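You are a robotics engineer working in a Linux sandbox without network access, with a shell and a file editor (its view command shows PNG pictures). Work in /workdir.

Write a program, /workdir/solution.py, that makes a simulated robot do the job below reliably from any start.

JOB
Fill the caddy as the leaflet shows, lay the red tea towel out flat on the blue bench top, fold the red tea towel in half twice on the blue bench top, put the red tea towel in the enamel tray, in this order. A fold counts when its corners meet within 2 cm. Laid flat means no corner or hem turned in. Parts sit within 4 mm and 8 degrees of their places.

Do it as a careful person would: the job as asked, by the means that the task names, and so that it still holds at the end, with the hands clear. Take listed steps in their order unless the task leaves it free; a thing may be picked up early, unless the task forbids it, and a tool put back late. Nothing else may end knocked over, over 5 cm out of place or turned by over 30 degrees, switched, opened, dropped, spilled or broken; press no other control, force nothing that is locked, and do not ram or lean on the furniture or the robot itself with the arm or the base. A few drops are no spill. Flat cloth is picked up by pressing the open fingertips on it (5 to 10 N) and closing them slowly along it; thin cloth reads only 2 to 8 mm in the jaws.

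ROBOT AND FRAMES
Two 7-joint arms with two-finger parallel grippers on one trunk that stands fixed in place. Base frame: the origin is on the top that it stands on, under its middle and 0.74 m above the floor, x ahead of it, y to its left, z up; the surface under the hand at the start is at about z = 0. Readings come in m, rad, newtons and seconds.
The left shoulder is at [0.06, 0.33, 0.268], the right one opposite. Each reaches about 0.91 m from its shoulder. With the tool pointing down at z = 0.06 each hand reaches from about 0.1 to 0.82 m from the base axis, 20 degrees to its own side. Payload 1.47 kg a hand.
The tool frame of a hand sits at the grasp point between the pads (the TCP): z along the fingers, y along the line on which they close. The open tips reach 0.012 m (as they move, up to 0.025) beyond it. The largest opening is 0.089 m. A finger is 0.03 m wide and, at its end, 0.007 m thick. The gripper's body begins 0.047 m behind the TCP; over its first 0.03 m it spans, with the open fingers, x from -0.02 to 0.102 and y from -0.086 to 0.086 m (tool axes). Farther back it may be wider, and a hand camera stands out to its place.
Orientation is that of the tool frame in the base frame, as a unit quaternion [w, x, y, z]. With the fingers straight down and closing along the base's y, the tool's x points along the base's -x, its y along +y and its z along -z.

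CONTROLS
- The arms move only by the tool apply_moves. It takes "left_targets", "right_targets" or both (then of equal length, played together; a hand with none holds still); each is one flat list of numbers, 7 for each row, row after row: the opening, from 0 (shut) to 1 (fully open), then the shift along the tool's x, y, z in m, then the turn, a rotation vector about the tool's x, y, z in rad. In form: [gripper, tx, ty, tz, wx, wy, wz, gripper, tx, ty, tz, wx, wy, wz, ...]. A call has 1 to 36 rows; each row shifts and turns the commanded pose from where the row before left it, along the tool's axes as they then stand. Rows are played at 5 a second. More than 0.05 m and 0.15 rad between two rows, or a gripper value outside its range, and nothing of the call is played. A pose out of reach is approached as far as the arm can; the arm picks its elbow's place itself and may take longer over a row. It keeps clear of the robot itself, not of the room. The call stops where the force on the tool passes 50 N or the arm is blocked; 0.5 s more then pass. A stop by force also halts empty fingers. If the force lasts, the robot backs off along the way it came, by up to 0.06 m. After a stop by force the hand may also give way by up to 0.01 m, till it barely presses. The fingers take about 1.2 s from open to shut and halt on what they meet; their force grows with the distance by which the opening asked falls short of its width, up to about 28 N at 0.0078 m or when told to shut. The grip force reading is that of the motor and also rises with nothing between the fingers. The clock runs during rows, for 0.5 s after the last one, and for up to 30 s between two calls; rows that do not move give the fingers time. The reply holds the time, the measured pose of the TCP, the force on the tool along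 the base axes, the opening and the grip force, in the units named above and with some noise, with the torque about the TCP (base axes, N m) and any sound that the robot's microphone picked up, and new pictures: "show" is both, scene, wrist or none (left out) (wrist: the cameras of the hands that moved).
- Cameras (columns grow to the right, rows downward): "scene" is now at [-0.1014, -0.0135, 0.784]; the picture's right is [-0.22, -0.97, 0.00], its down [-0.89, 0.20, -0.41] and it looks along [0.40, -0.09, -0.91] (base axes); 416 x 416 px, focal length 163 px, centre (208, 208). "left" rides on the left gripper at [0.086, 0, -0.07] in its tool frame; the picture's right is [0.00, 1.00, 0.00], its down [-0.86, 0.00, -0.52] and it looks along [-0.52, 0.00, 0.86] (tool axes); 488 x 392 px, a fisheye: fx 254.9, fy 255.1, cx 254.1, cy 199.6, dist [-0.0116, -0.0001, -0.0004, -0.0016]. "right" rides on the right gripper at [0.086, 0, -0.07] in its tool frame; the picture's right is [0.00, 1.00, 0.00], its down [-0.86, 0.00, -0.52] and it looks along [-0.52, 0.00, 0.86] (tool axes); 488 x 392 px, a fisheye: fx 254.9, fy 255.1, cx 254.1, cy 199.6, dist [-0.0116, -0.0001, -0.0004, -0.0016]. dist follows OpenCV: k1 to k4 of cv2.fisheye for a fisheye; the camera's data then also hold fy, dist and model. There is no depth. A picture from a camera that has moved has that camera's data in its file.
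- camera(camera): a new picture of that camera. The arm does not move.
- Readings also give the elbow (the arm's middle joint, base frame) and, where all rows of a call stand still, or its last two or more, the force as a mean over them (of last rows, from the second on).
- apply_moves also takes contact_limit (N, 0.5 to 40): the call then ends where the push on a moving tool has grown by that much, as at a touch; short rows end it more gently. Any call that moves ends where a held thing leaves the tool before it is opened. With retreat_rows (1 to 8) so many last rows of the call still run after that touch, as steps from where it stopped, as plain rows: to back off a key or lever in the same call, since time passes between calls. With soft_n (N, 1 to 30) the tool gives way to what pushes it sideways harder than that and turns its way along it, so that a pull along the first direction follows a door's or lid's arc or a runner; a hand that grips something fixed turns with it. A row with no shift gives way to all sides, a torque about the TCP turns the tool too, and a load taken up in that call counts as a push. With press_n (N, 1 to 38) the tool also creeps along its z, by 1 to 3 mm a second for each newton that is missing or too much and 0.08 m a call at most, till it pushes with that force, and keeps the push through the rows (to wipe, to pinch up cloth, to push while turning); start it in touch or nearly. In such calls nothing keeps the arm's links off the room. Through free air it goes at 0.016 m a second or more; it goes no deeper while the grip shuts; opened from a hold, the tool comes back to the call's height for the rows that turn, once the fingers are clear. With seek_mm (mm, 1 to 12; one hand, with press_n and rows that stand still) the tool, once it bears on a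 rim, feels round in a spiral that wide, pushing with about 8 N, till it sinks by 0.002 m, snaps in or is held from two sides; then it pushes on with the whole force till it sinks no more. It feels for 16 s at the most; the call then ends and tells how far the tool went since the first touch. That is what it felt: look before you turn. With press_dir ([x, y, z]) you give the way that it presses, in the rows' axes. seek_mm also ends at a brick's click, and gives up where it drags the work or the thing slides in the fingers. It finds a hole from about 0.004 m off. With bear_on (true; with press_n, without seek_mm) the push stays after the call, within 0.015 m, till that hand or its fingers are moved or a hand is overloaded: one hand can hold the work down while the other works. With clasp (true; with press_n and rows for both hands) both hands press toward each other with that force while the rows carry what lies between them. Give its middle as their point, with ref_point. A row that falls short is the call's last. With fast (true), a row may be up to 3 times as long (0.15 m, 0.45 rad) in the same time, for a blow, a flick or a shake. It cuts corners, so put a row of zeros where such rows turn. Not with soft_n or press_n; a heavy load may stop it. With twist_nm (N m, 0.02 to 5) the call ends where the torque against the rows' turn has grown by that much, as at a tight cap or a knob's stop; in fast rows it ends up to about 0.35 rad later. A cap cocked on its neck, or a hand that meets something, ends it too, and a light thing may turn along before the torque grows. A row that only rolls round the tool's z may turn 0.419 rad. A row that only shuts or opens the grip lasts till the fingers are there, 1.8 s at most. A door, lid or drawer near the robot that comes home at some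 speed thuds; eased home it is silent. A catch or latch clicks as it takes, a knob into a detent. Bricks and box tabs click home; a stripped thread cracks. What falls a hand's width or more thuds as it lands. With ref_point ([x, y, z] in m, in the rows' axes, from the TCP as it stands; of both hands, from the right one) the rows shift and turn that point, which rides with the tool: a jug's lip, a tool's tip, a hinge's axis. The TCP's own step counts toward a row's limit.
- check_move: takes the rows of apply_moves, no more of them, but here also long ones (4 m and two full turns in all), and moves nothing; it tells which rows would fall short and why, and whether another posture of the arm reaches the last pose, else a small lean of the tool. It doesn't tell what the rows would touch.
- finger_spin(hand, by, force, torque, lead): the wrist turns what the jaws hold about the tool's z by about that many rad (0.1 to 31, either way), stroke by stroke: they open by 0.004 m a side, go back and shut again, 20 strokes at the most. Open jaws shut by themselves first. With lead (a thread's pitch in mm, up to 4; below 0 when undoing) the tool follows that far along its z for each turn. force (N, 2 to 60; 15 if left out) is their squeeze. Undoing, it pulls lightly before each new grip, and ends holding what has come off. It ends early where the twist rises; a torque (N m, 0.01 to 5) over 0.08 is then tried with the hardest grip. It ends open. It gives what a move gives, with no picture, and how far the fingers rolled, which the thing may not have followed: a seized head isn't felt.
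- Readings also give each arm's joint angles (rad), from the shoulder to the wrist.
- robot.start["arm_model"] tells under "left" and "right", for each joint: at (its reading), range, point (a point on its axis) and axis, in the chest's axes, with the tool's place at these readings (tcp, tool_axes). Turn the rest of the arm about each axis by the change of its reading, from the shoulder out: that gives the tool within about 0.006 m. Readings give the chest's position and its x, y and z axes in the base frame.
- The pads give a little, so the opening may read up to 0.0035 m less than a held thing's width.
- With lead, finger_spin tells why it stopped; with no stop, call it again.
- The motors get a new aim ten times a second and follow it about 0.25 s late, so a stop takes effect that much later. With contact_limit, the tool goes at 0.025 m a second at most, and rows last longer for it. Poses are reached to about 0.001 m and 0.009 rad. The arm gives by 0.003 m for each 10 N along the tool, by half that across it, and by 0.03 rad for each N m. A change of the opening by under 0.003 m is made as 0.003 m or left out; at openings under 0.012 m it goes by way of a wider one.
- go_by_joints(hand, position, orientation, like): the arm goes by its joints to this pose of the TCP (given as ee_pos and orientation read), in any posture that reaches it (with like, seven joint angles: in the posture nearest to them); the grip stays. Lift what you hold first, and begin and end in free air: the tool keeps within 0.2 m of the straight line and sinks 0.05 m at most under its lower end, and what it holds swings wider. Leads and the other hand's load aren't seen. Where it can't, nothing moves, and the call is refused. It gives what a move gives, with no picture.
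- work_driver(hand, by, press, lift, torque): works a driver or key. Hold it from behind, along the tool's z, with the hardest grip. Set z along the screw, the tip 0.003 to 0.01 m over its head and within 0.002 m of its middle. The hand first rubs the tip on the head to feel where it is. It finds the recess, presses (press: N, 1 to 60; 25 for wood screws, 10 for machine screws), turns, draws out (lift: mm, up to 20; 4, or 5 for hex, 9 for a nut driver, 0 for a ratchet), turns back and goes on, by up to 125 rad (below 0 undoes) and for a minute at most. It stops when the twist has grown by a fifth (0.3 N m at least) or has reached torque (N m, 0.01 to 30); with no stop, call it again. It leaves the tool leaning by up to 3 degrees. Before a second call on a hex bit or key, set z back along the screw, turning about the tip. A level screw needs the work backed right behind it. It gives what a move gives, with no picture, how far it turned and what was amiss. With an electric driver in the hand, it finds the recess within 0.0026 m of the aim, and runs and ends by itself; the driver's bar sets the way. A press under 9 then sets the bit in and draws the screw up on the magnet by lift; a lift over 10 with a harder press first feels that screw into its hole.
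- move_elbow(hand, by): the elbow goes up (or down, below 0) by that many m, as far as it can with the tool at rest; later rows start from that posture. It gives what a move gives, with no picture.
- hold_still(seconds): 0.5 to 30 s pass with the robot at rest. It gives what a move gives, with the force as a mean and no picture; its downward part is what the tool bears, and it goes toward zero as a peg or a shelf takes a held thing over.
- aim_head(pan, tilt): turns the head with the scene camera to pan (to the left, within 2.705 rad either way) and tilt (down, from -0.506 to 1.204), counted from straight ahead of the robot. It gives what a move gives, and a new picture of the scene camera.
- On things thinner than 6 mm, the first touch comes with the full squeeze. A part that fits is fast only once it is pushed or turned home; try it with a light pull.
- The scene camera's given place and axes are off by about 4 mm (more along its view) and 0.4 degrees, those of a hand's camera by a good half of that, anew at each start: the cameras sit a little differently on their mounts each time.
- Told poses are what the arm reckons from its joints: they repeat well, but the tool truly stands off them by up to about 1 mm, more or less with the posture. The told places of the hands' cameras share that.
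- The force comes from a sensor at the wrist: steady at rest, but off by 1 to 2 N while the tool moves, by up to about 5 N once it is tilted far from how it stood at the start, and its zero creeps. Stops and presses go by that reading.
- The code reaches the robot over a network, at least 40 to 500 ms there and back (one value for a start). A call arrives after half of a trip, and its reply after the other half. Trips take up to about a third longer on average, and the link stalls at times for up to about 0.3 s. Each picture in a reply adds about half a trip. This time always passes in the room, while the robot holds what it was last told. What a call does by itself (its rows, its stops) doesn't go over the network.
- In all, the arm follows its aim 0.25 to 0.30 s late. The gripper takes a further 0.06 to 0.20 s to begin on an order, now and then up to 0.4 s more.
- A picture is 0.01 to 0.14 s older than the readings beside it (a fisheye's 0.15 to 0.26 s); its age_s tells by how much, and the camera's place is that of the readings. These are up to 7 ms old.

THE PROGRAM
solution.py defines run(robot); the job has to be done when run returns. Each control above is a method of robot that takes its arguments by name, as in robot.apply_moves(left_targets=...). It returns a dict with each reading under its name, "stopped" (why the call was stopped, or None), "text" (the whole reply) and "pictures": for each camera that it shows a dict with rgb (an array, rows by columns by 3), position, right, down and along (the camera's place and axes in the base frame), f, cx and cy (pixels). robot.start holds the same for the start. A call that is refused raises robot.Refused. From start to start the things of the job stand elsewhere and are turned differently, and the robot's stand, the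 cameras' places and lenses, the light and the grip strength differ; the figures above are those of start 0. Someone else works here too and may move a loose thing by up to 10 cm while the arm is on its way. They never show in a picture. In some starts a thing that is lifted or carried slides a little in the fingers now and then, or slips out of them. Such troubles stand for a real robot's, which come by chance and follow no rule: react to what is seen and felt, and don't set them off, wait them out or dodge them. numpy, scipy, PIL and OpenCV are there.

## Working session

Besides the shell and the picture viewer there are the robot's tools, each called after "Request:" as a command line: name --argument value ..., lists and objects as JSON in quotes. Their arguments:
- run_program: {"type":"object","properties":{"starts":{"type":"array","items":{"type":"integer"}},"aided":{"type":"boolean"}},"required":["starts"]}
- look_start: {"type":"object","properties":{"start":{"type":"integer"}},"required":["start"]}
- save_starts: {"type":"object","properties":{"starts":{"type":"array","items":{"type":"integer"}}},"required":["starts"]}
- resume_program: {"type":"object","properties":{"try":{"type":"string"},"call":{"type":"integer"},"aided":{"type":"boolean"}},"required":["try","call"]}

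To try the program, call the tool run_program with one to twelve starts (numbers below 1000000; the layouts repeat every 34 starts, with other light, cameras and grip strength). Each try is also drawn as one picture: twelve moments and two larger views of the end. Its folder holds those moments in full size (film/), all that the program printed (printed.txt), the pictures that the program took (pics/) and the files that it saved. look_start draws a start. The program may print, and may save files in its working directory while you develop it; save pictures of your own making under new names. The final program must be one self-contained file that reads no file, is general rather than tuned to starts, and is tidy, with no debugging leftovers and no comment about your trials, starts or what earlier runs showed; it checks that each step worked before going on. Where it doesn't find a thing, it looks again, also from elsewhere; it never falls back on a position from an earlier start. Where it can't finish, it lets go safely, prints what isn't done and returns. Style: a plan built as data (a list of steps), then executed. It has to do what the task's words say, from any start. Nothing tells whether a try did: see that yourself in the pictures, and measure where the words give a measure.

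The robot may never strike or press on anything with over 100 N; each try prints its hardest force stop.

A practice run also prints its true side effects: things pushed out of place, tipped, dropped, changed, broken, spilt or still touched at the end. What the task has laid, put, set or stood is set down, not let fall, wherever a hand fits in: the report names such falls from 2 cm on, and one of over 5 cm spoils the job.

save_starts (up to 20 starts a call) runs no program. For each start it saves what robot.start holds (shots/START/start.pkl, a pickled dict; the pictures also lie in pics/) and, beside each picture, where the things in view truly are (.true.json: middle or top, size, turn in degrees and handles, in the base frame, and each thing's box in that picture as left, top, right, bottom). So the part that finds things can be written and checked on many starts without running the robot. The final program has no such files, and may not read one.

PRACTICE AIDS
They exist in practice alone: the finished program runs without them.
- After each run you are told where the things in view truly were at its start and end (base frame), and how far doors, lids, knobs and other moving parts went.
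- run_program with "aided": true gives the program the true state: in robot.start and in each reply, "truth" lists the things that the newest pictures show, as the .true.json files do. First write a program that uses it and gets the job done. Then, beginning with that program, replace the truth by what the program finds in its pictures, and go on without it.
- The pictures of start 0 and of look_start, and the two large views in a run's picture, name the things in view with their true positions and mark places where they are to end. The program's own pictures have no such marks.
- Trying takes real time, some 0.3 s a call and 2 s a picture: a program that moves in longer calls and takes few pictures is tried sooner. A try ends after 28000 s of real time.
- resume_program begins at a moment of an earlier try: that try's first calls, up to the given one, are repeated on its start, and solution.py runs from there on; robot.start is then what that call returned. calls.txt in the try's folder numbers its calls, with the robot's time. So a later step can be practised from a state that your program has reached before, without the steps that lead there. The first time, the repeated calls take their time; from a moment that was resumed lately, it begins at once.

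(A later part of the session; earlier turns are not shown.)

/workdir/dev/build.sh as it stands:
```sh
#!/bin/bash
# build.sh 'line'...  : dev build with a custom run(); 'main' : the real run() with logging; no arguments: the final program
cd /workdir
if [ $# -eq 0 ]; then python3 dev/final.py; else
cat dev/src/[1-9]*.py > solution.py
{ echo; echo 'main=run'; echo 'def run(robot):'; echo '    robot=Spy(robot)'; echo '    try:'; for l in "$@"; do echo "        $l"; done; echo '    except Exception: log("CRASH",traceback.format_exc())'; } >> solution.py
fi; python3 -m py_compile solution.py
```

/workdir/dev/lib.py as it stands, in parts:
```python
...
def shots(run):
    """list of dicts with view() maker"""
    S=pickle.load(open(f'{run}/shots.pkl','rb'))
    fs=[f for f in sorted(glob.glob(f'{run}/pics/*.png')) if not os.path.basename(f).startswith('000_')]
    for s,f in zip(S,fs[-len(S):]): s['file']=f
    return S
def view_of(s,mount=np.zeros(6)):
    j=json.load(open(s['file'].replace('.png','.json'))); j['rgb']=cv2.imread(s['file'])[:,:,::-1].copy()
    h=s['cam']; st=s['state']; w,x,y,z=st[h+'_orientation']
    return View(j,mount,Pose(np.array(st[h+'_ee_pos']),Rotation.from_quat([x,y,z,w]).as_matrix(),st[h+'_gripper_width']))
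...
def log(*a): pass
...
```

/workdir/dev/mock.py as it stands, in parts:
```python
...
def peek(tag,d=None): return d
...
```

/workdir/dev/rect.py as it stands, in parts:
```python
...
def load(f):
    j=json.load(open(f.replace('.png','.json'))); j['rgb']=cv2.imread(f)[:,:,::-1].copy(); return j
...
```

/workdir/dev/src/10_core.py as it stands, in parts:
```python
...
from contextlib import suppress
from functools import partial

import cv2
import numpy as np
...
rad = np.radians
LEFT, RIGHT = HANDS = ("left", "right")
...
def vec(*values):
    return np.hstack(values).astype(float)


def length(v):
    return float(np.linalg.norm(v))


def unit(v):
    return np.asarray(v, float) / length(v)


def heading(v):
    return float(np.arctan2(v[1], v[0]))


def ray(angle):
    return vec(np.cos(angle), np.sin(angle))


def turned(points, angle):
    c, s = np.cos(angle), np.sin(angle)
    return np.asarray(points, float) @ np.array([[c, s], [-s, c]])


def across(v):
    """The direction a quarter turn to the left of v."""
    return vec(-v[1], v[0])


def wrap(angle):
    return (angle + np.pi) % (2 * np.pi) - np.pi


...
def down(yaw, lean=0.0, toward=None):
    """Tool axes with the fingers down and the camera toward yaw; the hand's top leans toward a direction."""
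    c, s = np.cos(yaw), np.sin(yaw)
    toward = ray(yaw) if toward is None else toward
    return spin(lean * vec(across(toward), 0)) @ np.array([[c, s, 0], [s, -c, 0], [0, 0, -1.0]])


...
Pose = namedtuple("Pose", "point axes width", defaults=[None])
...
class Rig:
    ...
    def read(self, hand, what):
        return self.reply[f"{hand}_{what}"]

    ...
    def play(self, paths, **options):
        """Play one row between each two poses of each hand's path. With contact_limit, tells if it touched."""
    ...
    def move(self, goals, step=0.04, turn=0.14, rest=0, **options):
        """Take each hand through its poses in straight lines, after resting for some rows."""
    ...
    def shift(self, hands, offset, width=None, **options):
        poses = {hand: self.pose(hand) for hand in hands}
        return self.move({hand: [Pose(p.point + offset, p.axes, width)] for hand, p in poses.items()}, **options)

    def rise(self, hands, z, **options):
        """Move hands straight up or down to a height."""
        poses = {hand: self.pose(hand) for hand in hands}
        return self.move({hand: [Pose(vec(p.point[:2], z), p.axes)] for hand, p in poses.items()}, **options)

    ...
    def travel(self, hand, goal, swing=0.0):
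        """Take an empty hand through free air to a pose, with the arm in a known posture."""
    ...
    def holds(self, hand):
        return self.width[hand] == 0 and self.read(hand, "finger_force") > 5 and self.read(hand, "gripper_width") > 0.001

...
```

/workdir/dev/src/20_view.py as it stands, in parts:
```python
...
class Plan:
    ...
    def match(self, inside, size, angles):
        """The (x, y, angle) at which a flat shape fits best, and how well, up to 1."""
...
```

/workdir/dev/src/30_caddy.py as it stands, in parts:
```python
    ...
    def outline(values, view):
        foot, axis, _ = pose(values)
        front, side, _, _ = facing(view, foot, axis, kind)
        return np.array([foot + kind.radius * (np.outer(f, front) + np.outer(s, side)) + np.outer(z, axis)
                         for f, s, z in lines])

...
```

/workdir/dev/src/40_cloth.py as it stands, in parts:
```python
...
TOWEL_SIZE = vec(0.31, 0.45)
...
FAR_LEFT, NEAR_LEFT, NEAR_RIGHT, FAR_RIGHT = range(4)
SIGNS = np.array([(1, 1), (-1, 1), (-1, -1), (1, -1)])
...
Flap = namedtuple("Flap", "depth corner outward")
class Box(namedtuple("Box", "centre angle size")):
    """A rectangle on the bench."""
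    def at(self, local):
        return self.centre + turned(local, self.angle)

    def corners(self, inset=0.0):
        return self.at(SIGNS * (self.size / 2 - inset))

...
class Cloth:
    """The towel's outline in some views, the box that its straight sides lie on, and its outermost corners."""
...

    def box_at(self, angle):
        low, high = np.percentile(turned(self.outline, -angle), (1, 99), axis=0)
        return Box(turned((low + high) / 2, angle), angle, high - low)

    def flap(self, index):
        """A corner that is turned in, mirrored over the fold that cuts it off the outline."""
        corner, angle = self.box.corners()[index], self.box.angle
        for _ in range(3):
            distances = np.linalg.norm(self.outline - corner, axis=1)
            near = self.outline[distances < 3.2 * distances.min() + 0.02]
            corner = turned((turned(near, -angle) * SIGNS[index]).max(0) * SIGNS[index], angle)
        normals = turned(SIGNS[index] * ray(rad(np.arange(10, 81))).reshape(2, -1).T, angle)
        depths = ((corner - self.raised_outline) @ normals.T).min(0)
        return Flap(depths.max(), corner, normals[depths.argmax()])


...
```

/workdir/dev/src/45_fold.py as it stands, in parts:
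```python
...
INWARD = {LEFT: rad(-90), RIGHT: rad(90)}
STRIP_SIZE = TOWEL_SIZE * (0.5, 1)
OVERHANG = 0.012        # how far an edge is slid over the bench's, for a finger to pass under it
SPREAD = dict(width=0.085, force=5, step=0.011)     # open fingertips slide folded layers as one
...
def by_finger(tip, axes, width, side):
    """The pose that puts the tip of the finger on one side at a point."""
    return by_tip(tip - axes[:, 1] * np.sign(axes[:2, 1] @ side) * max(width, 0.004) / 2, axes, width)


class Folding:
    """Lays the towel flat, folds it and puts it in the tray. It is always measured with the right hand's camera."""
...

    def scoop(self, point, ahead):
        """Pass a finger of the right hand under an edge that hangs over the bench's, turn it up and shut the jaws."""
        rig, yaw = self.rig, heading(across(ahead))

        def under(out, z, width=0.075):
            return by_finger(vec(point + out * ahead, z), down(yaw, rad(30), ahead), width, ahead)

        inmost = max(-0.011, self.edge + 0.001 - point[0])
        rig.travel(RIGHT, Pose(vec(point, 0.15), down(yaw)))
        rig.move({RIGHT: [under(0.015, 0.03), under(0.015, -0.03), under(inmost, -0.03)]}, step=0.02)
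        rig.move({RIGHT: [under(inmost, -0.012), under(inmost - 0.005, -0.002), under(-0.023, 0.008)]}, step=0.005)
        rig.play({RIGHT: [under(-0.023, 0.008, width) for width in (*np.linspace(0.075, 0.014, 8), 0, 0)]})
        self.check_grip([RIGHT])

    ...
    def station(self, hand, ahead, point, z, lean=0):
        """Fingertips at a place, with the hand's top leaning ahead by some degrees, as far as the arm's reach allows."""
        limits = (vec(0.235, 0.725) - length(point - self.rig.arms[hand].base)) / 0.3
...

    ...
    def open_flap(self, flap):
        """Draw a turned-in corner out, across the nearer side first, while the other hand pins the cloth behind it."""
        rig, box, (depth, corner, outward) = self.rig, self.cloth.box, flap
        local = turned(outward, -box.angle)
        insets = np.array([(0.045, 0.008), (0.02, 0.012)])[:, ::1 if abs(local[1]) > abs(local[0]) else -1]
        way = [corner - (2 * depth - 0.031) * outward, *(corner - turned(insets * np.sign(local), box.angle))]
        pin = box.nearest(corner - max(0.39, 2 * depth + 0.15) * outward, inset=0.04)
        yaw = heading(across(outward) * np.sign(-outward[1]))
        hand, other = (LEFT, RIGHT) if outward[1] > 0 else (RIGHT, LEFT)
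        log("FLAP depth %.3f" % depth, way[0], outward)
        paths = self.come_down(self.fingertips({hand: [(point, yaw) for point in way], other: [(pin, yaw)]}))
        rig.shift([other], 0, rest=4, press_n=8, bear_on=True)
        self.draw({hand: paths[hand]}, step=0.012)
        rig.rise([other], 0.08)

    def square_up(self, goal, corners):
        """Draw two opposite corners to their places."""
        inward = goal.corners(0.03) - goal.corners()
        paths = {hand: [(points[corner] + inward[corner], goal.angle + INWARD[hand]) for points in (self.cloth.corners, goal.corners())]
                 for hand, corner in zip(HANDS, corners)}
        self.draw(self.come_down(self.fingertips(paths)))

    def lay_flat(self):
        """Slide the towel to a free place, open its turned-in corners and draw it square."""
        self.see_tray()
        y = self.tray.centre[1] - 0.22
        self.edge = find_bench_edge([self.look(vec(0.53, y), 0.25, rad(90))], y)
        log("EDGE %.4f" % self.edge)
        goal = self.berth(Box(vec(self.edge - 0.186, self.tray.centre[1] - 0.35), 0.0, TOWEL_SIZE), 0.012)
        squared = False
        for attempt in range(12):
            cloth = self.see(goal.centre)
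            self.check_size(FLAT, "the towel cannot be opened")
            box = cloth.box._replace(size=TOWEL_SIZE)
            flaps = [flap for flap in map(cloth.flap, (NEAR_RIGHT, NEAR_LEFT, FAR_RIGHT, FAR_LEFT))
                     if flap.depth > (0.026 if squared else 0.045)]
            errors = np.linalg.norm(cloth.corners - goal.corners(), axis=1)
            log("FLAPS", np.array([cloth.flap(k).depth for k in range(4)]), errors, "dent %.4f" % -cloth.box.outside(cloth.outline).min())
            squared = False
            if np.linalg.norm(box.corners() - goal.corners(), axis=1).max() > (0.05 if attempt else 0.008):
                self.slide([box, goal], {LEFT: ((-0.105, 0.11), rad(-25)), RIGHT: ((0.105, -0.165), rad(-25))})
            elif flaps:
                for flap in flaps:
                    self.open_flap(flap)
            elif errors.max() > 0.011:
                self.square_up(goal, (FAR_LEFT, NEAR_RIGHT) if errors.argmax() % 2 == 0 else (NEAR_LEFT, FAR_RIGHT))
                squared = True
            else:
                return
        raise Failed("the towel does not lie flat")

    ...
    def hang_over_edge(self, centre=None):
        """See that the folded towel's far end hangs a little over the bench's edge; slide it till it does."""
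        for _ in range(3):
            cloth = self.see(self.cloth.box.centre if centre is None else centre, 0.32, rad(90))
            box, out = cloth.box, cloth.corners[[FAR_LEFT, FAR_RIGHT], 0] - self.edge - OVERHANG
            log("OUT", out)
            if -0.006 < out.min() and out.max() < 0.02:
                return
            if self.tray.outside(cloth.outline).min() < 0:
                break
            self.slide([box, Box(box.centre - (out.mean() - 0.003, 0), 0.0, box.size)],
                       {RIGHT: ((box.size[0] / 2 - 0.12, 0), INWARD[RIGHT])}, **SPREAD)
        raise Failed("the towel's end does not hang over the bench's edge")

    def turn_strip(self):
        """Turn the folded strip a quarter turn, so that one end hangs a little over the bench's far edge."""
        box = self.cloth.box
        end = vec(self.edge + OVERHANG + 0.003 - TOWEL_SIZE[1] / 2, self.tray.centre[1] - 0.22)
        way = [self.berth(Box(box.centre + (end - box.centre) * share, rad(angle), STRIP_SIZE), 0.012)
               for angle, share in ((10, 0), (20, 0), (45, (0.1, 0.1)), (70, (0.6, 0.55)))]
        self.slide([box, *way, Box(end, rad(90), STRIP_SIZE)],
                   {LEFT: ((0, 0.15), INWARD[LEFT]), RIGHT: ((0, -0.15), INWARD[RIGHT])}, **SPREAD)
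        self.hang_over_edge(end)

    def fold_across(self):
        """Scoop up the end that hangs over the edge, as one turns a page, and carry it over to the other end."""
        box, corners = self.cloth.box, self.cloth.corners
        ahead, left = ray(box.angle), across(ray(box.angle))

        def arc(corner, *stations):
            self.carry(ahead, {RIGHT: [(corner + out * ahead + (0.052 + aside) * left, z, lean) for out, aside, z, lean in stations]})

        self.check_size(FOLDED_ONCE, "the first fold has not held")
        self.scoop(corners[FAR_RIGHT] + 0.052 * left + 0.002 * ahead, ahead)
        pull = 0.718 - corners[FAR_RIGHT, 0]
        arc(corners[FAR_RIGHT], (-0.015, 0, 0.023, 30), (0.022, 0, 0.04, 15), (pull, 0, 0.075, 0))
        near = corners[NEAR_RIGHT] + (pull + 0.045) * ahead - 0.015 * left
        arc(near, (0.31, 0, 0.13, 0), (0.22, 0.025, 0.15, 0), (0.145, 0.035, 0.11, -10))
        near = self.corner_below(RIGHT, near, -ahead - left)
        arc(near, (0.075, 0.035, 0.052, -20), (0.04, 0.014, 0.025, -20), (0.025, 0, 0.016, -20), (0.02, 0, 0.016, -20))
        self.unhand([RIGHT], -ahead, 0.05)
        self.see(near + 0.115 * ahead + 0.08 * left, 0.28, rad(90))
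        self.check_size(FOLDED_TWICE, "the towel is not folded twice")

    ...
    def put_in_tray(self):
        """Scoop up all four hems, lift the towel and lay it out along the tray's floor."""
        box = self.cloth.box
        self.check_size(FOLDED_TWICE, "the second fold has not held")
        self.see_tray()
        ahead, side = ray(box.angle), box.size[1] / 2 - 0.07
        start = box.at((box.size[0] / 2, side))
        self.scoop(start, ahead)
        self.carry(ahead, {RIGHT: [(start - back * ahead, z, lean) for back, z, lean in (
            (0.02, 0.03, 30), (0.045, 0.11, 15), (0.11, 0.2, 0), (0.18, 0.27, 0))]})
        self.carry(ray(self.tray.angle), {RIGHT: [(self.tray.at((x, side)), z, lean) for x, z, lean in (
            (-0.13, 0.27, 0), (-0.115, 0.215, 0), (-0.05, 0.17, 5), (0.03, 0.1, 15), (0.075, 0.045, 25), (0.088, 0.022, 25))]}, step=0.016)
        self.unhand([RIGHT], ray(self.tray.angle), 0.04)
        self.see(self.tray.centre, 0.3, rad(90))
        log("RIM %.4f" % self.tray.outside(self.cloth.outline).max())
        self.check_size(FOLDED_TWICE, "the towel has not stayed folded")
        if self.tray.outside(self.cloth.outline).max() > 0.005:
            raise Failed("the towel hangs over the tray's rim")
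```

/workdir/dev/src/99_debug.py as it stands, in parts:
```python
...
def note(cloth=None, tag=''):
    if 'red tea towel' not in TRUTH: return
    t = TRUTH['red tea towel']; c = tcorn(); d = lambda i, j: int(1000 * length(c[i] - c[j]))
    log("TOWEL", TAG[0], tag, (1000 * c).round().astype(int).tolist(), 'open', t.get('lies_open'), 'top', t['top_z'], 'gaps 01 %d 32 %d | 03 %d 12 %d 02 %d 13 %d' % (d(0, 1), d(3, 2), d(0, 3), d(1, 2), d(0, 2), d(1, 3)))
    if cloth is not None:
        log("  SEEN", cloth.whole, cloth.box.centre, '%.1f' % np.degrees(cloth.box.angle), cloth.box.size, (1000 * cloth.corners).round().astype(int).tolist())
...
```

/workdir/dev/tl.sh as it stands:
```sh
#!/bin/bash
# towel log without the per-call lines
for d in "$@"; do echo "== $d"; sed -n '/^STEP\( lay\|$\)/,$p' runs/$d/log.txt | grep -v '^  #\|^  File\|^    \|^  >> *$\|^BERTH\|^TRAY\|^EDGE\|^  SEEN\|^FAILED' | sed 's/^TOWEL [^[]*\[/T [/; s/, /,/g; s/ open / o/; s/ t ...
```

View /tmp/o.png

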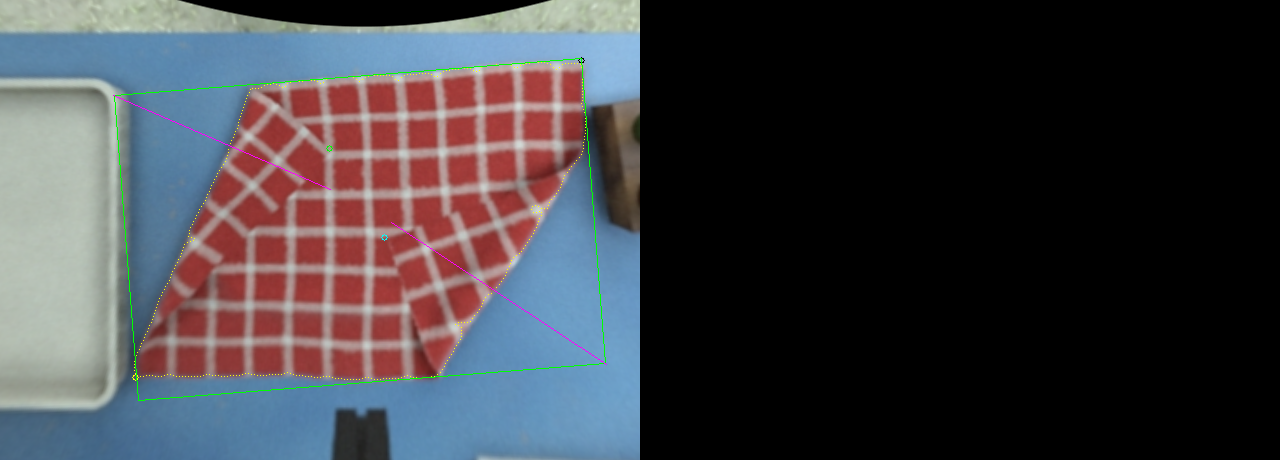

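```bash
cd /workdir && sed -n '/^STEP lay/,$p' runs/070_start2/log.txt | grep -v '^  >>' | grep 'pic\|SEEN\|BERTH\|EDGE\|FLAP' | head -20; cat dev/pv.py
```

```text
  #100 pic 21 right
  #102 pic 22 right
  #104 pic 23 right
EDGE 0.5990
BERTH [ 0.413 -0.3  ] room 0.004
  #107 pic 24 right
  #109 pic 25 right
  #111 pic 26 right
  SEEN True [ 0.315  -0.2934] 7.0 [0.3115 0.446 ] [[444, -169], [136, -91], [177, -384], [495, -492]]
FLAPS [0.1105 0.0133 0.133  0.0079] [0.1556 0.123  0.1626 0.0801] dent 0.0931
  #121 pic 27 right
  #123 pic 28 right
  SEEN True [ 0.4005 -0.3001] 4.5 [0.3057 0.468 ] [[541, -191], [254, -77], [259, -383], [566, -520]]
FLAPS [0.1268 0.0123 0.1372 0.0082] [0.1191 0.0045 0.142  0.0054] dent 0.0932
FLAP depth 0.137 [ 0.3999 -0.3433] [-0.5519 -0.8339]
FLAP depth 0.127 [ 0.4461 -0.2573] [0.3987 0.9171]
  #144 pic 29 right
  SEEN True [ 0.4383 -0.2519] 11.5 [0.3704 0.4035] [[582, -37], [282, -80], [295, -471], [577, -428]]
FLAPS [0.025  0.0134 0.0191 0.0131] [0.0405 0.0245 0.0655 0.0974] dent 0.0786
  #154 pic 30 right
# pv.py run tag i,j,k [cols] [scale] [x0,x1,y0,y1]: rectified views with the true corners
exec(open('/workdir/dev/lib.py').read())
def plan_im(s,area=(.16,.64,-.6,.06),step=.001,z=.003):
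    v=view_of(s,s.get('mount') if s.get('mount') is not None else np.zeros(6))
    G=at_height(grid(np.arange(area[1],area[0],-step),np.arange(area[3],area[2],-step)),z)
    im=np.clip(pick(v.rgb,v.project(G)),0,255).astype(np.uint8).copy()
    t=s['truth'].get('red tea towel')
    if t:
        for k,c in enumerate(t['own_corners']):
            c=np.array(c); c=v.eye+(c-v.eye)*(v.eye[2]-z)/(v.eye[2]-c[2]); p=(int((area[3]-c[1])/step),int((area[1]-c[0])/step))
            cv2.circle(im,p,3,[(0,255,0),(255,255,0),(0,255,255),(0,0,0)][k],1)
    return im
if __name__=='__main__':
    ims=[]; a=sys.argv
    for spec in a[1].split('+'):
        run,tag,idx=spec.split(':'); S=[s for s in shots('runs/'+run) if s['tag']==tag]
        for i in eval(idx+','): ims.append(plan_im(S[i],eval(a[4]) if len(a)>4 else (.16,.64,-.6,.06),float(a[3]) if len(a)>3 else .001))
    sheet(ims,int(a[2]))
```

```bash
cd /workdir && cat > dev/tipeval.py <<'EOF'
exec(open('/workdir/dev/lib.py').read())
import re
rows=[]
for run in sorted(glob.glob('/workdir/runs/0[5-9]*_start*')):
    try: S=shots(run)
    except Exception: continue
    if not S or 'mount' not in S[0]: continue
    L=open(run+'/log.txt').read().split('\n')
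    cur=[]
    for i,l in enumerate(L):
        m=re.match(r'  #\d+ pic (\d+)',l)
        if m:
            if not re.match(r'  #\d+ pic',L[i-2] if i>1 else '') : cur=[]
            cur.append(int(m[1]))
        if l.startswith('  SEEN') and cur and S[cur[-1]]['tag'].startswith('lay'):
            t=S[cur[-1]]['truth'].get('red tea towel')
            if t and t.get('lies_open',1)<0.75 and abs(length(np.subtract(t['own_corners'][1],t['own_corners'][3]))-.545)<.015:
                rows.append((run[-12:],[S[k] for k in cur[-3:] if S[k]['tag'].startswith('lay')],np.array(t['own_corners'])))
pickle.dump(rows,open('/tmp/tiprows.pkl','wb'))
print(len(rows))
EOF
python3 dev/tipeval.py
```

```text
28
```

```bash
cd /workdir && cat > dev/tipeval2.py <<'EOF'
exec(open('/workdir/dev/lib.py').read())
rows=pickle.load(open('/tmp/tiprows.pkl','rb'))
def flap_at(c,corner,angle,k):
    normals = turned(SIGNS[k] * ray(rad(np.arange(10, 81))).reshape(2, -1).T, angle)
    depths = ((corner - c.raised_outline) @ normals.T).min(0)
    return Flap(depths.max(), corner, normals[depths.argmax()])
for name,S,tc in rows:
    try: c=Cloth([view_of(s,s['mount']) for s in S])
    except Exception as e: print(name,e); continue
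    a,b=c.corners[1],c.corners[3]
    ang=heading(b-a)-heading(vec(.312,-.448)); box=Box((a+b)/2,ang,vec(.312,.448)*length(b-a)/length(vec(.312,.448)))
    out=[]
    for k in (0,2):
        for f in (c.flap(k),flap_at(c,box.corners()[k],ang,k)):
            e=tc[k,:2]-(f.corner-(2*f.depth-.017)*f.outward)
            out.append('%4d %4d'%(1000*e@f.outward,1000*e@across(f.outward)))
    print(name,len(S),'%.1f %.1f %.3f'%(np.degrees(c.box.angle),np.degrees(ang),length(b-a)),' | '.join(out))
EOF
python3 dev/tipeval2.py
```

```text
/065_start11 3 6.5 6.9 0.543   -1    0 |   -2   -2 |   -5    9 |   -8    4
/065_start11 2 0.0 0.3 0.544    6    1 |    5    0 |   -8   14 |  -11   11
s/065_start2 3 7.5 7.0 0.540    0   -2 |   -3   -1 |   -1    2 |   -5    3
s/065_start2 2 0.0 0.4 0.541    6    0 |    6    0 |   -4   10 |  -11    3
/065_start29 3 9.0 9.4 0.540   -3   -3 |   -6   -5 |   -5   10 |   -8    5
/065_start29 2 0.5 1.2 0.544    6    0 |    4   -6 |   -7   14 |  -10    7
s/065_start4 3 6.0 4.1 0.540    9  -27 |    5  -12 |    1  -12 |   -5    1
s/065_start4 2 -2.0 -1.6 0.539    4    0 |    4   -4 |   -8   14 |  -10   12
s/065_start6 2 6.0 5.8 0.540    5   -4 |    2   -5 |   -5    0 |   -9    1
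s/065_start6 2 0.5 1.3 0.540    4    2 |    3   -4 |   -8   11 |  -12    4
s/065_start7 2 10.5 8.4 0.542    9  -22 |    3   -7 |   -4   -3 |  -12    9
s/065_start7 2 3.0 -1.1 0.541   15  -38 |    5   -4 |    4  -15 |  -11    5
/070_start11 3 7.0 6.9 0.543   -1   -6 |   -3   -2 |   -4    4 |   -8    4
/070_start11 2 0.0 0.3 0.543    5    1 |    6    0 |   -7   14 |  -12    6
s/070_start2 3 7.0 7.0 0.538   -1   -1 |   -4   -1 |    0    3 |   -5    3
s/070_start2 2 4.5 0.3 0.542   17  -36 |    8   -2 |    3  -16 |  -11    3
/070_start23 2 6.5 6.3 0.541    7   -5 |    3   -5 |   -6    2 |   -9    4
/070_start23 1 1.5 0.8 0.540    2   -9 |   -2   -3 |   -3   -2 |   -7    6
/070_start30 3 7.0 7.4 0.539    0   -3 |   -1   -6 |   -2    7 |   -5    6
/070_start30 2 0.5 1.3 0.540    5    1 |    4   -4 |   -5   11 |   -8    5
/070_start33 2 8.0 7.7 0.541    4   -6 |    1   -6 |   -6    1 |   -8    8
/070_start33 2 0.0 0.4 0.542    5    0 |    4   -1 |   -5    7 |   -9    6
s/070_start4 3 4.0 4.2 0.540    4  -11 |    3  -12 |   -1    4 |   -4    0
s/070_start4 2 0.0 0.2 0.540    3   -2 |    3   -3 |   -4   13 |   -8   11
s/070_start6 2 6.0 5.9 0.541    5   -5 |    1   -6 |   -4    0 |   -8    1
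s/070_start6 2 0.0 0.4 0.542    3    3 |    2   -1 |   -7   10 |  -10    5
s/070_start7 2 9.0 8.5 0.542    6   -8 |    2   -7 |   -8    7 |  -12    9
s/070_start7 2 0.0 0.1 0.542    6   -2 |    4   -4 |   -6   11 |  -11   10
```

```bash
cd /workdir && for s in 7 11 30 33; do dev/tl.sh 070_start$s | sed -n '1p;/^STEP fold the towel in half again/,$p' | head -20; done; grep -n "^STEP" runs/070_start{7,11,30,33}/log.txt | grep -v "caddy\|left hand"
```

```text
== 070_start7
STEP fold the towel in half again call 242
GRIP [0.0028]
GRIP [0.0028]
GRIP [0.0028]
BELOW right [ 0.3001 -0.2643] [ 0.303 -0.275]
T [[307,-270,10],[315,-274,1],[442,-224,132],[419,-212,119]] o0.3 t0.133 gaps 01 12 32 29 | 03 166 12 189 02 187 13 169
GRIP [0.0028]
T [[303,-272,3],[312,-275,1],[298,-275,7],[297,-278,3]] o0.28 t0.026 gaps 01 9 32 5 | 03 8 12 15 02 7 13 15
STEP turn the towel's hems to the bench's edge call 255
T [[548,-168,2],[540,-164,1],[554,-164,6],[554,-162,2]] o0.28 t0.027 gaps 01 9 32 4 | 03 8 12 14 02 8 13 14
OUT [-0.007 -0.005]
T [[554,-163,2],[546,-160,1],[559,-159,6],[559,-157,2]] o0.29 t0.027 gaps 01 8 32 4 | 03 7 12 13 02 7 13 13
OUT [-0.001  0.002]
STEP put the towel in the tray call 270
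GRIP [0.0032]
GRIP [0.0028]
GRIP [0.0028]
T [[452,-121,7],[450,-111,1],[451,127,11],[448,94,5]] o0.39 t0.039 gaps 01 11 32 33 | 03 215 12 238 02 248 13 205
RIM 0.1301
== 070_start11
STEP fold the towel in half again call 230
GRIP [0.0027]
GRIP [0.0027]
GRIP [0.0027]
BELOW right [ 0.2981 -0.2157] [ 0.3  -0.22]
T [[304,-213,12],[309,-216,1],[443,-175,132],[426,-168,125]] o0.29 t0.132 gaps 01 12 32 19 | 03 172 12 191 02 187 13 177
GRIP [0.0027]
T [[296,-219,3],[301,-219,1],[297,-219,8],[296,-222,4]] o0.26 t0.026 gaps 01 5 32 5 | 03 3 12 8 02 5 13 6
STEP turn the towel's hems to the bench's edge call 243
T [[609,-123,3],[604,-123,1],[608,-122,7],[609,-120,4]] o0.27 t0.026 gaps 01 5 32 3 | 03 3 12 7 02 4 13 6
OUT [-0.001 -0.002]
STEP put the towel in the tray call 251
GRIP [0.0037]
GRIP [0.0031]
GRIP [0.0031]
T [[505,114,12],[312,181,5],[503,170,13],[506,168,5]] o0.27 t0.034 gaps 01 204 32 8 | 03 54 12 191 02 56 13 194
RIM -0.0157
== 070_start30
STEP fold the towel in half again call 189
GRIP [0.0027]
GRIP [0.0027]
GRIP [0.0027]
BELOW right [ 0.3101 -0.2667] [ 0.311 -0.269]
T [[312,-264,11],[311,-272,1],[435,-229,128],[424,-214,122]] o0.29 t0.135 gaps 01 12 32 19 | 03 165 12 182 02 173 13 175
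GRIP [0.0027]
T [[310,-267,3],[309,-272,1],[307,-278,6],[305,-270,4]] o0.28 t0.025 gaps 01 5 32 8 | 03 5 12 8 02 11 13 5
STEP turn the towel's hems to the bench's edge call 202
T [[593,-170,3],[595,-165,1],[596,-157,5],[598,-167,4]] o0.28 t0.025 gaps 01 5 32 10 | 03 5 12 9 02 13 13 4
OUT [-0.015  0.004]
T [[604,-175,3],[606,-170,1],[607,-162,5],[609,-173,4]] o0.28 t0.025 gaps 01 5 32 11 | 03 5 12 9 02 13 13 5
OUT [-0.001  0.009]
STEP put the towel in the tray call 217
GRIP [0.0027]
GRIP [0.0027]
GRIP [0.0027]
T [[497,110,5],[322,107,7],[504,121,6],[503,111,7]] o0.26 t0.051 gaps 01 175 32 10 | 03 6 12 182 02 13 13 181
RIM -0.0035
== 070_start33
STEP fold the towel in half again call 193
GRIP [0.0029]
GRIP [0.0029]
GRIP [0.0029]
BELOW right [ 0.2999 -0.2187] [ 0.295 -0.216]
T [[297,-214,8],[302,-215,1],[428,-187,119],[425,-178,121]] o0.3 t0.126 gaps 01 8 32 9 | 03 174 12 174 02 173 13 175
GRIP [0.0029]
T [[290,-216,2],[295,-216,1],[297,-224,4],[292,-217,4]] o0.27 t0.03 gaps 01 5 32 8 | 03 3 12 8 02 10 13 4
STEP turn the towel's hems to the bench's edge call 206
T [[548,-113,2],[543,-113,1],[541,-104,3],[546,-112,4]] o0.28 t0.028 gaps 01 5 32 9 | 03 3 12 9 02 11 13 4
OUT [-0.021 -0.003]
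T [[562,-113,2],[556,-113,1],[554,-104,3],[559,-112,4]] o0.27 t0.027 gaps 01 6 32 9 | 03 3 12 9 02 12 13 4
OUT [-0.008  0.011]
T [[563,-114,2],[557,-113,1],[555,-104,3],[560,-113,4]] o0.27 t0.028 gaps 01 6 32 10 | 03 3 12 9 02 12 13 4
OUT [-0.004  0.012]
STEP put the towel in the tray call 229
GRIP [0.0036]
GRIP [0.0036]
GRIP [0.0036]
runs/070_start7/log.txt:193:STEP lay the towel out flat call 120
runs/070_start7/log.txt:279:STEP fold the towel in half call 178
runs/070_start7/log.txt:332:STEP fold the towel in half call 211
runs/070_start7/log.txt:371:STEP turn the folded towel to the bench's edge call 231
runs/070_start7/log.txt:394:STEP fold the towel in half again call 242
runs/070_start7/log.txt:416:STEP turn the towel's hems to the bench's edge call 255
runs/070_start7/log.txt:438:STEP put the towel in the tray call 270
runs/070_start11/log.txt:148:STEP lay the towel out flat call 92
runs/070_start11/log.txt:232:STEP fold the towel in half call 148
runs/070_start11/log.txt:314:STEP fold the towel in half call 199
runs/070_start11/log.txt:353:STEP turn the folded towel to the bench's edge call 219
runs/070_start11/log.txt:376:STEP fold the towel in half again call 230
runs/070_start11/log.txt:398:STEP turn the towel's hems to the bench's edge call 243
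runs/070_start11/log.txt:410:STEP put the towel in the tray call 251
runs/070_start30/log.txt:148:STEP lay the towel out flat call 92
runs/070_start30/log.txt:250:STEP fold the towel in half call 160
runs/070_start30/log.txt:287:STEP turn the folded towel to the bench's edge call 178
runs/070_start30/log.txt:310:STEP fold the towel in half again call 189
runs/070_start30/log.txt:332:STEP turn the towel's hems to the bench's edge call 202
runs/070_start30/log.txt:354:STEP put the towel in the tray call 217
runs/070_start33/log.txt:148:STEP lay the towel out flat call 92
runs/070_start33/log.txt:252:STEP fold the towel in half call 162
runs/070_start33/log.txt:291:STEP turn the folded towel to the bench's edge call 182
runs/070_start33/log.txt:314:STEP fold the towel in half again call 193
runs/070_start33/log.txt:336:STEP turn the towel's hems to the bench's edge call 206
runs/070_start33/log.txt:369:STEP put the towel in the tray call 229
```

```bash
cd /workdir && for s in 6 7 11 30 33 4 23; do dev/tl.sh 070_start$s | awk 'NR==1{print} /^STEP turn the folded/{print a[1];print a[2];print a[3];print a[4];print a[5]; getline; print; exit} {a[1]=a[2];a[2]=a[3];a[3]=a[4];a[4]=a[5];a[5]=$0}' | grep -v GRIP; done
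```

```text
== 070_start6
== 070_start7
T [[304,-78,52],[209,-84,1],[221,-540,1],[308,-529,56]] o0.56 t0.071 gaps 01 107 32 103 | 03 451 12 456 02 472 13 459
BELOW right [ 0.217 -0.536] [ 0.221 -0.538]
T [[304,-78,52],[209,-84,1],[221,-540,1],[308,-529,56]] o0.56 t0.071 gaps 01 107 32 103 | 03 451 12 456 02 472 13 459
T [[213,-77,9],[209,-85,1],[214,-539,1],[219,-532,18]] o0.51 t0.018 gaps 01 12 32 19 | 03 455 12 454 02 462 13 447
T [[103,-249,10],[112,-254,1],[566,-245,-4],[560,-241,17]] o0.52 t0.017 gaps 01 13 32 22 | 03 457 12 454 02 463 13 448
== 070_start11
T [[360,-29,53],[266,-29,1],[257,-486,1],[350,-472,55]] o0.57 t0.071 gaps 01 107 32 108 | 03 443 12 457 02 471 13 454
BELOW right [ 0.258 -0.481] [ 0.258 -0.486]
T [[360,-29,53],[266,-29,1],[257,-486,1],[350,-472,55]] o0.57 t0.071 gaps 01 107 32 108 | 03 443 12 457 02 471 13 454
T [[270,-27,12],[267,-32,1],[249,-488,1],[255,-481,18]] o0.51 t0.018 gaps 01 12 32 19 | 03 454 12 456 02 461 13 449
T [[153,-198,12],[158,-201,1],[614,-195,-2],[608,-190,17]] o0.52 t0.017 gaps 01 12 32 20 | 03 455 12 456 02 461 13 450
== 070_start30
T [[351,-72,54],[255,-82,1],[263,-538,1],[366,-519,49]] o0.58 t0.067 gaps 01 110 32 115 | 03 447 12 456 02 477 13 453
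BELOW right [ 0.258 -0.531] [ 0.266 -0.535]
T [[352,-72,54],[255,-82,1],[263,-538,1],[366,-519,49]] o0.58 t0.067 gaps 01 110 32 115 | 03 447 12 456 02 477 13 453
T [[264,-84,11],[255,-83,1],[259,-538,1],[266,-534,10]] o0.52 t0.017 gaps 01 13 32 12 | 03 450 12 455 02 454 13 451
T [[155,-249,11],[154,-257,1],[610,-255,1],[606,-248,10]] o0.52 t0.017 gaps 01 12 32 12 | 03 451 12 456 02 455 13 452
== 070_start33
T [[309,-21,66],[211,-26,1],[209,-479,5],[302,-476,54]] o0.57 t0.069 gaps 01 117 32 105 | 03 455 12 453 02 472 13 462
BELOW right [ 0.208 -0.477] [ 0.207 -0.48 ]
T [[309,-21,66],[211,-26,1],[209,-479,5],[302,-475,54]] o0.57 t0.069 gaps 01 117 32 105 | 03 454 12 453 02 472 13 461
T [[214,-24,8],[213,-29,1],[195,-479,1],[207,-480,13]] o0.51 t0.017 gaps 01 8 32 16 | 03 456 12 450 02 455 13 451
T [[104,-204,8],[109,-205,1],[562,-203,2],[562,-193,13]] o0.52 t0.016 gaps 01 8 32 14 | 03 458 12 453 02 458 13 453
== 070_start4
== 070_start23
```

```bash
cd /workdir && python3 dev/pv.py "070_start30:fold the towel in half:-1+070_start33:fold the towel in half:-1+070_start11:fold the towel in half:-1" 3 0.0012 "(.2,.5,-.58,.02)" && ls runs/070_start30 runs/070_start30/film | head -30
```

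```text
runs/070_start30:
calls.txt
film
film.png
log.txt
pics
printed.txt
shots.pkl
solution.py

runs/070_start30/film:
00_0s.png
01_31s.png
02_58s.png
03_83s.png
04_110s.png
05_137s.png
06_174s.png
07_216s.png
08_274s.png
09_344s.png
10_433s.png
11_519s.png
```

View /tmp/o.png

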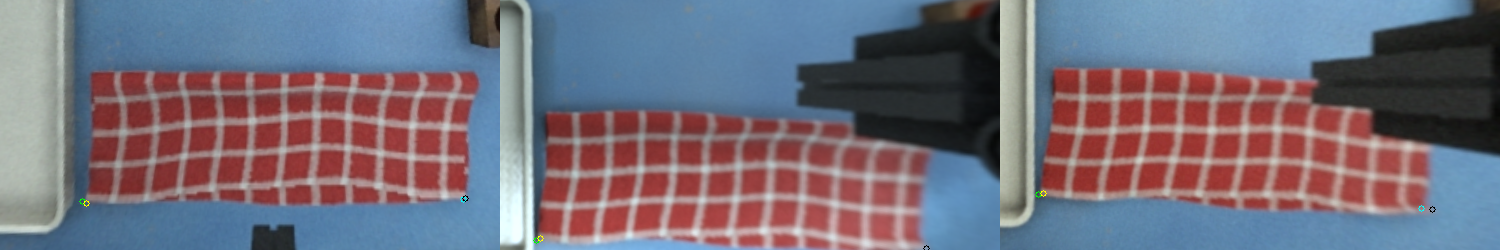

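```bash
cd /workdir && python3 - <<'EOF'
import re
def sub(f,a,b,n=1):
    s=open(f).read(); assert s.count(a)>=1,(f,a); open(f,'w').write(s.replace(a,b) if n==0 else s.replace(a,b,n))
c='dev/src/10_core.py'
sub(c,'''        return self.width[hand] == 0 and self.read(hand, "finger_force") > 5 and self.read(hand, "gripper_width") > 0.001''',
'''        """Whether shut jaws have something between them; on thin cloth their force reads low."""
        width = self.read(hand, "gripper_width")
        return self.width[hand] == 0 and width > 0.001 and (width < 0.015 or self.read(hand, "finger_force") > 5)''')
k='dev/src/40_cloth.py'
sub(k,'''    def flap(self, index):
        """A corner that is turned in, mirrored over the fold that cuts it off the outline."""
        corner, angle = self.box.corners()[index], self.box.angle
        for _ in range(3):
            distances = np.linalg.norm(self.outline - corner, axis=1)
            near = self.outline[distances < 3.2 * distances.min() + 0.02]
            corner = turned((turned(near, -angle) * SIGNS[index]).max(0) * SIGNS[index], angle)
        normals = turned(SIGNS[index] * ray(rad(np.arange(10, 81))).reshape(2, -1).T, angle)
''','''    def opened(self):
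        """The box that the towel would cover if it were opened where it lies; a diagonal of full length tells it best."""
        diagonals = self.corners[:2] - self.corners[2:]
        index = np.linalg.norm(diagonals, axis=1).argmax()
        if length(diagonals[index]) < length(TOWEL_SIZE) - 0.02:
            return self.box._replace(size=TOWEL_SIZE)
        return Box(self.corners[index] - diagonals[index] / 2,
                   wrap(heading(diagonals[index]) - heading(SIGNS[index] * TOWEL_SIZE)), TOWEL_SIZE)

    def flap(self, index):
        """A corner that is turned in, mirrored over the fold that cuts it off the outline."""
        corner, angle = self.opened().corners()[index], self.opened().angle
        gaps = np.linalg.norm(self.outline - corner, axis=1)
        if gaps.min() < 0.07:       # a small flap is measured against the hems beside it
            near = self.outline[gaps < 3.2 * gaps.min() + 0.04]
            corner = turned((turned(near, -angle) * SIGNS[index]).max(0) * SIGNS[index], angle)
        normals = turned(SIGNS[index] * ray(rad(np.arange(10, 81))).reshape(2, -1).T, angle)
''')
sub(k,'''    def box_at(self, angle):''','''    def far_end(self, aside):
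        """Where the towel ends ahead, that far to the left of its middle."""
        x, y = turned(self.outline - self.box.centre, -self.box.angle).T
        return self.box.at((x[np.abs(y - aside) < 0.02].max(), aside))

    def box_at(self, angle):''')
f='dev/src/45_fold.py'
sub(f,"OVERHANG = 0.012 ","OVERHANG = 0.024 ")
sub(f,"rig, box, (depth, corner, outward) = self.rig, self.cloth.box, flap","rig, box, (depth, corner, outward) = self.rig, self.cloth.opened(), flap")
sub(f,"box = cloth.box._replace(size=TOWEL_SIZE)","box = cloth.opened()")
sub(f,'''    def square_up(self, goal, corners):
        """Draw two opposite corners to their places."""
        inward = goal.corners(0.03) - goal.corners()
        paths = {hand: [(points[corner] + inward[corner], goal.angle + INWARD[hand]) for points in (self.cloth.corners, goal.corners())]
                 for hand, corner in zip(HANDS, corners)}
''','''    def square_up(self, goal):
        """Draw a left and a right corner to their places: the two that lie closest together for their kind, or else farthest off."""
        now, inward = self.cloth.corners, goal.corners(0.03) - goal.corners()
        ways = goal.corners() - now

        def need(pair):
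            return (ways[pair[0]] - ways[pair[1]]) @ unit(now[pair[0]] - now[pair[1]]) / 2 + max(length(ways[end]) for end in pair)

        pair = max(product((FAR_LEFT, NEAR_LEFT), (FAR_RIGHT, NEAR_RIGHT)), key=need)
        log("SQUARE", pair)
        paths = {hand: [(points[corner] + inward[corner], goal.angle + INWARD[hand]) for points in (now, goal.corners())]
                 for hand, corner in zip(HANDS, pair)}
''')
sub(f,"self.square_up(goal, (FAR_LEFT, NEAR_RIGHT) if errors.argmax() % 2 == 0 else (NEAR_LEFT, FAR_RIGHT))","self.square_up(goal)")
sub(c,"from functools import partial\n","from functools import partial\nfrom itertools import product\n")
sub(f,'''    def scoop(self, point, ahead):''','''    def scoop(self, point, ahead, depth):''')
sub(f,'''        def under(out, z, width=0.075):
            return by_finger(vec(point + out * ahead, z), down(yaw, rad(30), ahead), width, ahead)

        inmost = max(-0.011, self.edge + 0.001 - point[0])
        rig.travel(RIGHT, Pose(vec(point, 0.15), down(yaw)))
        rig.move({RIGHT: [under(0.015, 0.03), under(0.015, -0.03), under(inmost, -0.03)]}, step=0.02)
        rig.move({RIGHT: [under(inmost, -0.012), under(inmost - 0.005, -0.002), under(-0.023, 0.008)]}, step=0.005)
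        rig.play({RIGHT: [under(-0.023, 0.008, width) for width in (*np.linspace(0.075, 0.014, 8), 0, 0)]})
''','''        def under(out, z, width=0.085):
            return by_finger(vec(point + out * ahead, z), down(yaw, rad(33), ahead), width, ahead)

        inmost = max(0.007 - depth, self.edge + 0.001 - point[0])
        rig.travel(RIGHT, Pose(vec(point, 0.15), down(yaw)))
        rig.move({RIGHT: [under(0.015, 0.03), under(0.015, -0.034), under(inmost + 0.005, -0.034)]}, step=0.02)
        rig.move({RIGHT: [under(inmost, -0.025), under(inmost, -0.012), under(inmost - 0.004, -0.002), under(-depth, 0.006)]}, step=0.005)
        rig.play({RIGHT: [under(-depth, 0.006, width) for width in (*np.linspace(0.085, 0.014, 9), 0, 0)]})
''')
sub(f,'''            box, out = cloth.box, cloth.corners[[FAR_LEFT, FAR_RIGHT], 0] - self.edge - OVERHANG
            log("OUT", out)
            if -0.006 < out.min() and out.max() < 0.02:
                return
''','''            box, out = cloth.box, cloth.far_end(0)[0] - self.edge - OVERHANG
            log("OUT %.3f" % out, cloth.corners[[FAR_LEFT, FAR_RIGHT], 0] - self.edge - OVERHANG, "%.1f" % np.degrees(box.angle))
            if -0.005 < out < 0.012 and abs(box.angle) < rad(8):
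                return
''')
sub(f,"Box(box.centre - (out.mean() - 0.003, 0), 0.0, box.size)","Box(box.centre - (out - 0.003, 0), 0.0, box.size)")
sub(f,"self.scoop(corners[FAR_RIGHT] + 0.052 * left + 0.002 * ahead, ahead)","self.scoop(corners[FAR_RIGHT] + 0.052 * left + 0.002 * ahead, ahead, 0.025)")
sub(f,"end = vec(self.edge + OVERHANG + 0.003 - TOWEL_SIZE[1] / 2, self.tray.centre[1] - 0.22)","end = vec(self.edge + OVERHANG - TOWEL_SIZE[1] / 2, self.tray.centre[1] - 0.22)")
sub(f,'''        start = box.at((box.size[0] / 2, side))
        self.scoop(start, ahead)
''','''        start = self.cloth.far_end(side)
        self.scoop(start, ahead, 0.035)
''')
sub(f,"(0.02, 0.03, 30), (0.045, 0.11, 15), (0.11, 0.2, 0), (0.18, 0.27, 0))]})","(0.032, 0.03, 30), (0.055, 0.11, 15), (0.12, 0.2, 0), (0.19, 0.26, 0))]})")
sub(f,"(-0.13, 0.27, 0), (-0.115, 0.215, 0), (-0.05, 0.17, 5), (0.03, 0.1, 15), (0.075, 0.045, 25), (0.088, 0.022, 25))]}","(-0.13, 0.26, 0), (-0.115, 0.205, 0), (-0.055, 0.163, 5), (0.022, 0.097, 15), (0.065, 0.045, 25), (0.078, 0.022, 25))]}")
EOF
cat dev/known.py; sed -n 1,200p dev/mock.py | head -80
```

```text
# known.py RUN_startN ... : writes dev/src/98_known.py with what those runs had measured before the towel steps
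import sys,pickle,re,numpy as np
out=[]
for r in sys.argv[1:]:
    S=pickle.load(open(f'/workdir/runs/{r}/shots.pkl','rb')); s=[s for s in S if s['cam']=='right' and s['mount'] is not None][-1]
    L=open(f'/workdir/runs/{r}/log.txt').read()
    edge=float(re.search(r'EDGE ([\d.]+)',L).group(1))
    out.append((list(s['truth']['enamel tray']['centre'][:2])+list(s['truth']['sauce caddy']['centre'][:2]), np.round(s['mount'],5).tolist(), edge, s['truth']['enamel tray']['yaw']))
open('/workdir/dev/src/98_known.py','w').write('\nKNOWN = '+repr(out)+'\n')
print(out)
exec(open('/workdir/dev/lib.py').read())
import sys,traceback
class Refused(Exception): pass
class Mock:
    Refused=Refused
    def __init__(s,l):
        s.start=start_of(l); s.st=dict(s.start); s.arms={h:Arm(s.start,h) for h in HANDS}; s.low={}; s.balls=None; s.tag=''; s.margin={}
        for h in HANDS: s.set(h,np.array(s.st[h+'_joint angles']))
    def set(s,h,j):
        t,p,_=s.arms[h].links(j); x,y,z,w=Rotation.from_matrix(t.axes).as_quat()
        s.st.update({h+'_joint angles':j,h+'_ee_pos':t.point,h+'_orientation':[w,x,y,z]})
        lim=s.arms[h].limits; m=np.minimum(j-lim[:,0],lim[:,1]-j)
        if m.min()<0.0: s.margin[s.tag]=(h,int(m.argmin()),float(round(m.min(),2)))
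        if s.balls is not None:
            c=clearance(t._replace(width=s.st[h+'_gripper_width']),s.balls)
            if c<s.low.get(s.tag,(1,))[0]: s.low[s.tag]=(float(round(c,3)),h[0],t.point.round(2).tolist())
    def apply_moves(s,**kw):
        for h in HANDS:
            if h+'_targets' not in kw: continue
            rows=np.reshape(kw[h+'_targets'],(-1,7)); j=s.st[h+'_joint angles']; t=s.arms[h].links(j)[0]; p,R=t.point,t.axes
            assert np.linalg.norm(rows[:,1:4],axis=1).max()<=0.05 and np.linalg.norm(rows[:,4:],axis=1).max()<=0.15,rows
            for r in rows:
                p=p+R@r[1:4]; R=R@spin(r[4:]); j=s.arms[h].solve(j,Pose(p,R)); s.st[h+'_gripper_width']=max(r[0]*OPEN,0.002); s.st[h+'_finger_force']=20; s.set(h,j)
        return dict(s.st,stopped=None,text='')
    def go_by_joints(s,hand,position,orientation,like):
        s.set(hand,np.array(like)); return dict(s.st,stopped=None,text='')
def fake(box,cut=()):
    c=Cloth.__new__(Cloth); c.box=box; c.corners=box.corners(); c.whole=True; o=box.sides(100).reshape(-1,2)
    for k,n,d in cut:
        n=turned(n,box.angle); e=d-(box.corners()[k]-o)@n; o=o-np.maximum(e,0)[:,None]*n
    c.outline=c.raised_outline=o; return c
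Rig.look=lambda s,h:None
def peek(tag,d=None): return d
def error_tray(b): pass
for l in map(int,sys.argv[1:]) if sys.argv[1:] else range(34):
    t=TR[l]; m=Mock(l); rig=Rig(m); f=Filling(rig); k=t['sauce caddy']; lf=t['leaflet']
    f.caddy=vec(k['centre'][:2],rad(k['yaw']%180-90)); f.placed=list(LEAFLET); a=rad(lf['yaw']-90); f.sheet=vec(lf['centre'][:2]+0.0965*ray(a),a)
    tray=Box(vec(t['enamel tray']['centre'][:2]),0.,TRAY_SIZE); m.balls=np.vstack([f.obstacles(),at_height(at_height(tray.sides(),0.028),0.002).reshape(-1,4)])
    find_tray=lambda v:tray; find_bench_edge=lambda v,y:t['blue bench top']['top'][0]+0.358
    w=Folding(rig,f); c=np.array(t['red tea towel']['own_corners'])[:,:2]; b0=Box((c[1]+c[3])/2,heading(c[1]-c[3])-np.arctan2(.31,.45)-rad(90),TOWEL_SIZE)
    A=(0,vec(.363,.932),.112);B=(2,vec(-.58,-.815),.131); seq=[]
    def see(centre,height=0.38,yaw=0.):
        w.look(centre,height,yaw); n=len(seq); seq.append(0); g=Box(centre,0.,TOWEL_SIZE); m.tag='%s%d'%(step[:6],n)
        if step=='lay_flat': w.cloth=[lambda:fake(b0,[A,B]),lambda:fake(g,[A,B]),lambda:fake(g._replace(angle=.05)),lambda:fake(g._replace(centre=centre+(.009,.009))),lambda:fake(g._replace(angle=-.05)),lambda:fake(g)][n]()
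        elif step=='fold_lengthwise': w.cloth=fake(Box(centre-(.075,0),0.,STRIP_SIZE))
        elif step=='turn_strip': w.cloth=fake(Box(centre,0.,STRIP_SIZE[::-1]))
        else: w.cloth=fake(Box(centre,0.,vec(.235,.165)))
        if n==1: w.goal=centre
        return w.cloth
    w.see=see; w.corner_below=lambda h,e,o:e
    try:
        for step in ('lay_flat','fold_lengthwise','turn_strip','fold_across','turn_stack','put_in_tray'): getattr(w,step)()
        res='ok'
    except Failed as e: res='FAIL %s at %s %s'%(e,m.tag,'>'.join([x.name for x in traceback.extract_tb(e.__traceback__)][1:-1]))
    if res!='ok' or m.margin or any(v[0]<-0.002 for v in m.low.values()): print(l,res,getattr(w,'goal',''),{k:v for k,v in m.low.items() if v[0]<-0.002},m.margin)
```

```bash
cd /workdir && python3 - <<'EOF'
def sub(f,a,b,n=1):
    s=open(f).read(); assert s.count(a)>=1,(f,a); open(f,'w').write(s.replace(a,b,n))
k='dev/src/40_cloth.py'
sub(k,'''        corner, angle = self.opened().corners()[index], self.opened().angle
        gaps = np.linalg.norm(self.outline - corner, axis=1)
        if gaps.min() < 0.07:       # a small flap is measured against the hems beside it
            near = self.outline[gaps < 3.2 * gaps.min() + 0.04]
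            corner = turned((turned(near, -angle) * SIGNS[index]).max(0) * SIGNS[index], angle)
''','''        corner, angle = self.opened().corners()[index], self.opened().angle
        for _ in range(3):
            gaps = np.linalg.norm(self.outline - corner, axis=1)
            if gaps.min() < 0.07:       # a small flap is measured against the hems beside it
                near = self.outline[gaps < 3.2 * gaps.min() + 0.02]
                corner = turned((turned(near, -angle) * SIGNS[index]).max(0) * SIGNS[index], angle)
''')
EOF
cat > dev/src/97_exp.py <<'EOF'

_pat = Folding.pat
def pat(self, spots, ahead):
    peek('unhand')
    _pat(self, spots, ahead); peek('pat1')
    inward = {hand: ray(heading(ahead) + INWARD[hand]) for hand in HANDS}
    self.rig.move({hand: [self.station(hand, ahead, point + 0.004 * ahead - 0.01 * inward[hand], z) for z in (0.03, 0.005)] for hand, point in spots.items()}, step=0.012)
    self.rig.shift(spots, 0, rest=15, press_n=10)
    self.rig.rise(spots, 0.06); peek('pat2')
Folding.pat = pat
EOF
python3 dev/mock.py 0 7 16 23 31 33 | head; dev/build.sh 'main(robot)'
```

```text
16 FAIL a pose is out of the right arm's reach at turn_s7 fold_across>scoop>move>play [ 0.412 -0.205] {} {}
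31 FAIL a pose is out of the right arm's reach at turn_s7 fold_across>scoop>move>play [ 0.412 -0.205] {} {}
```

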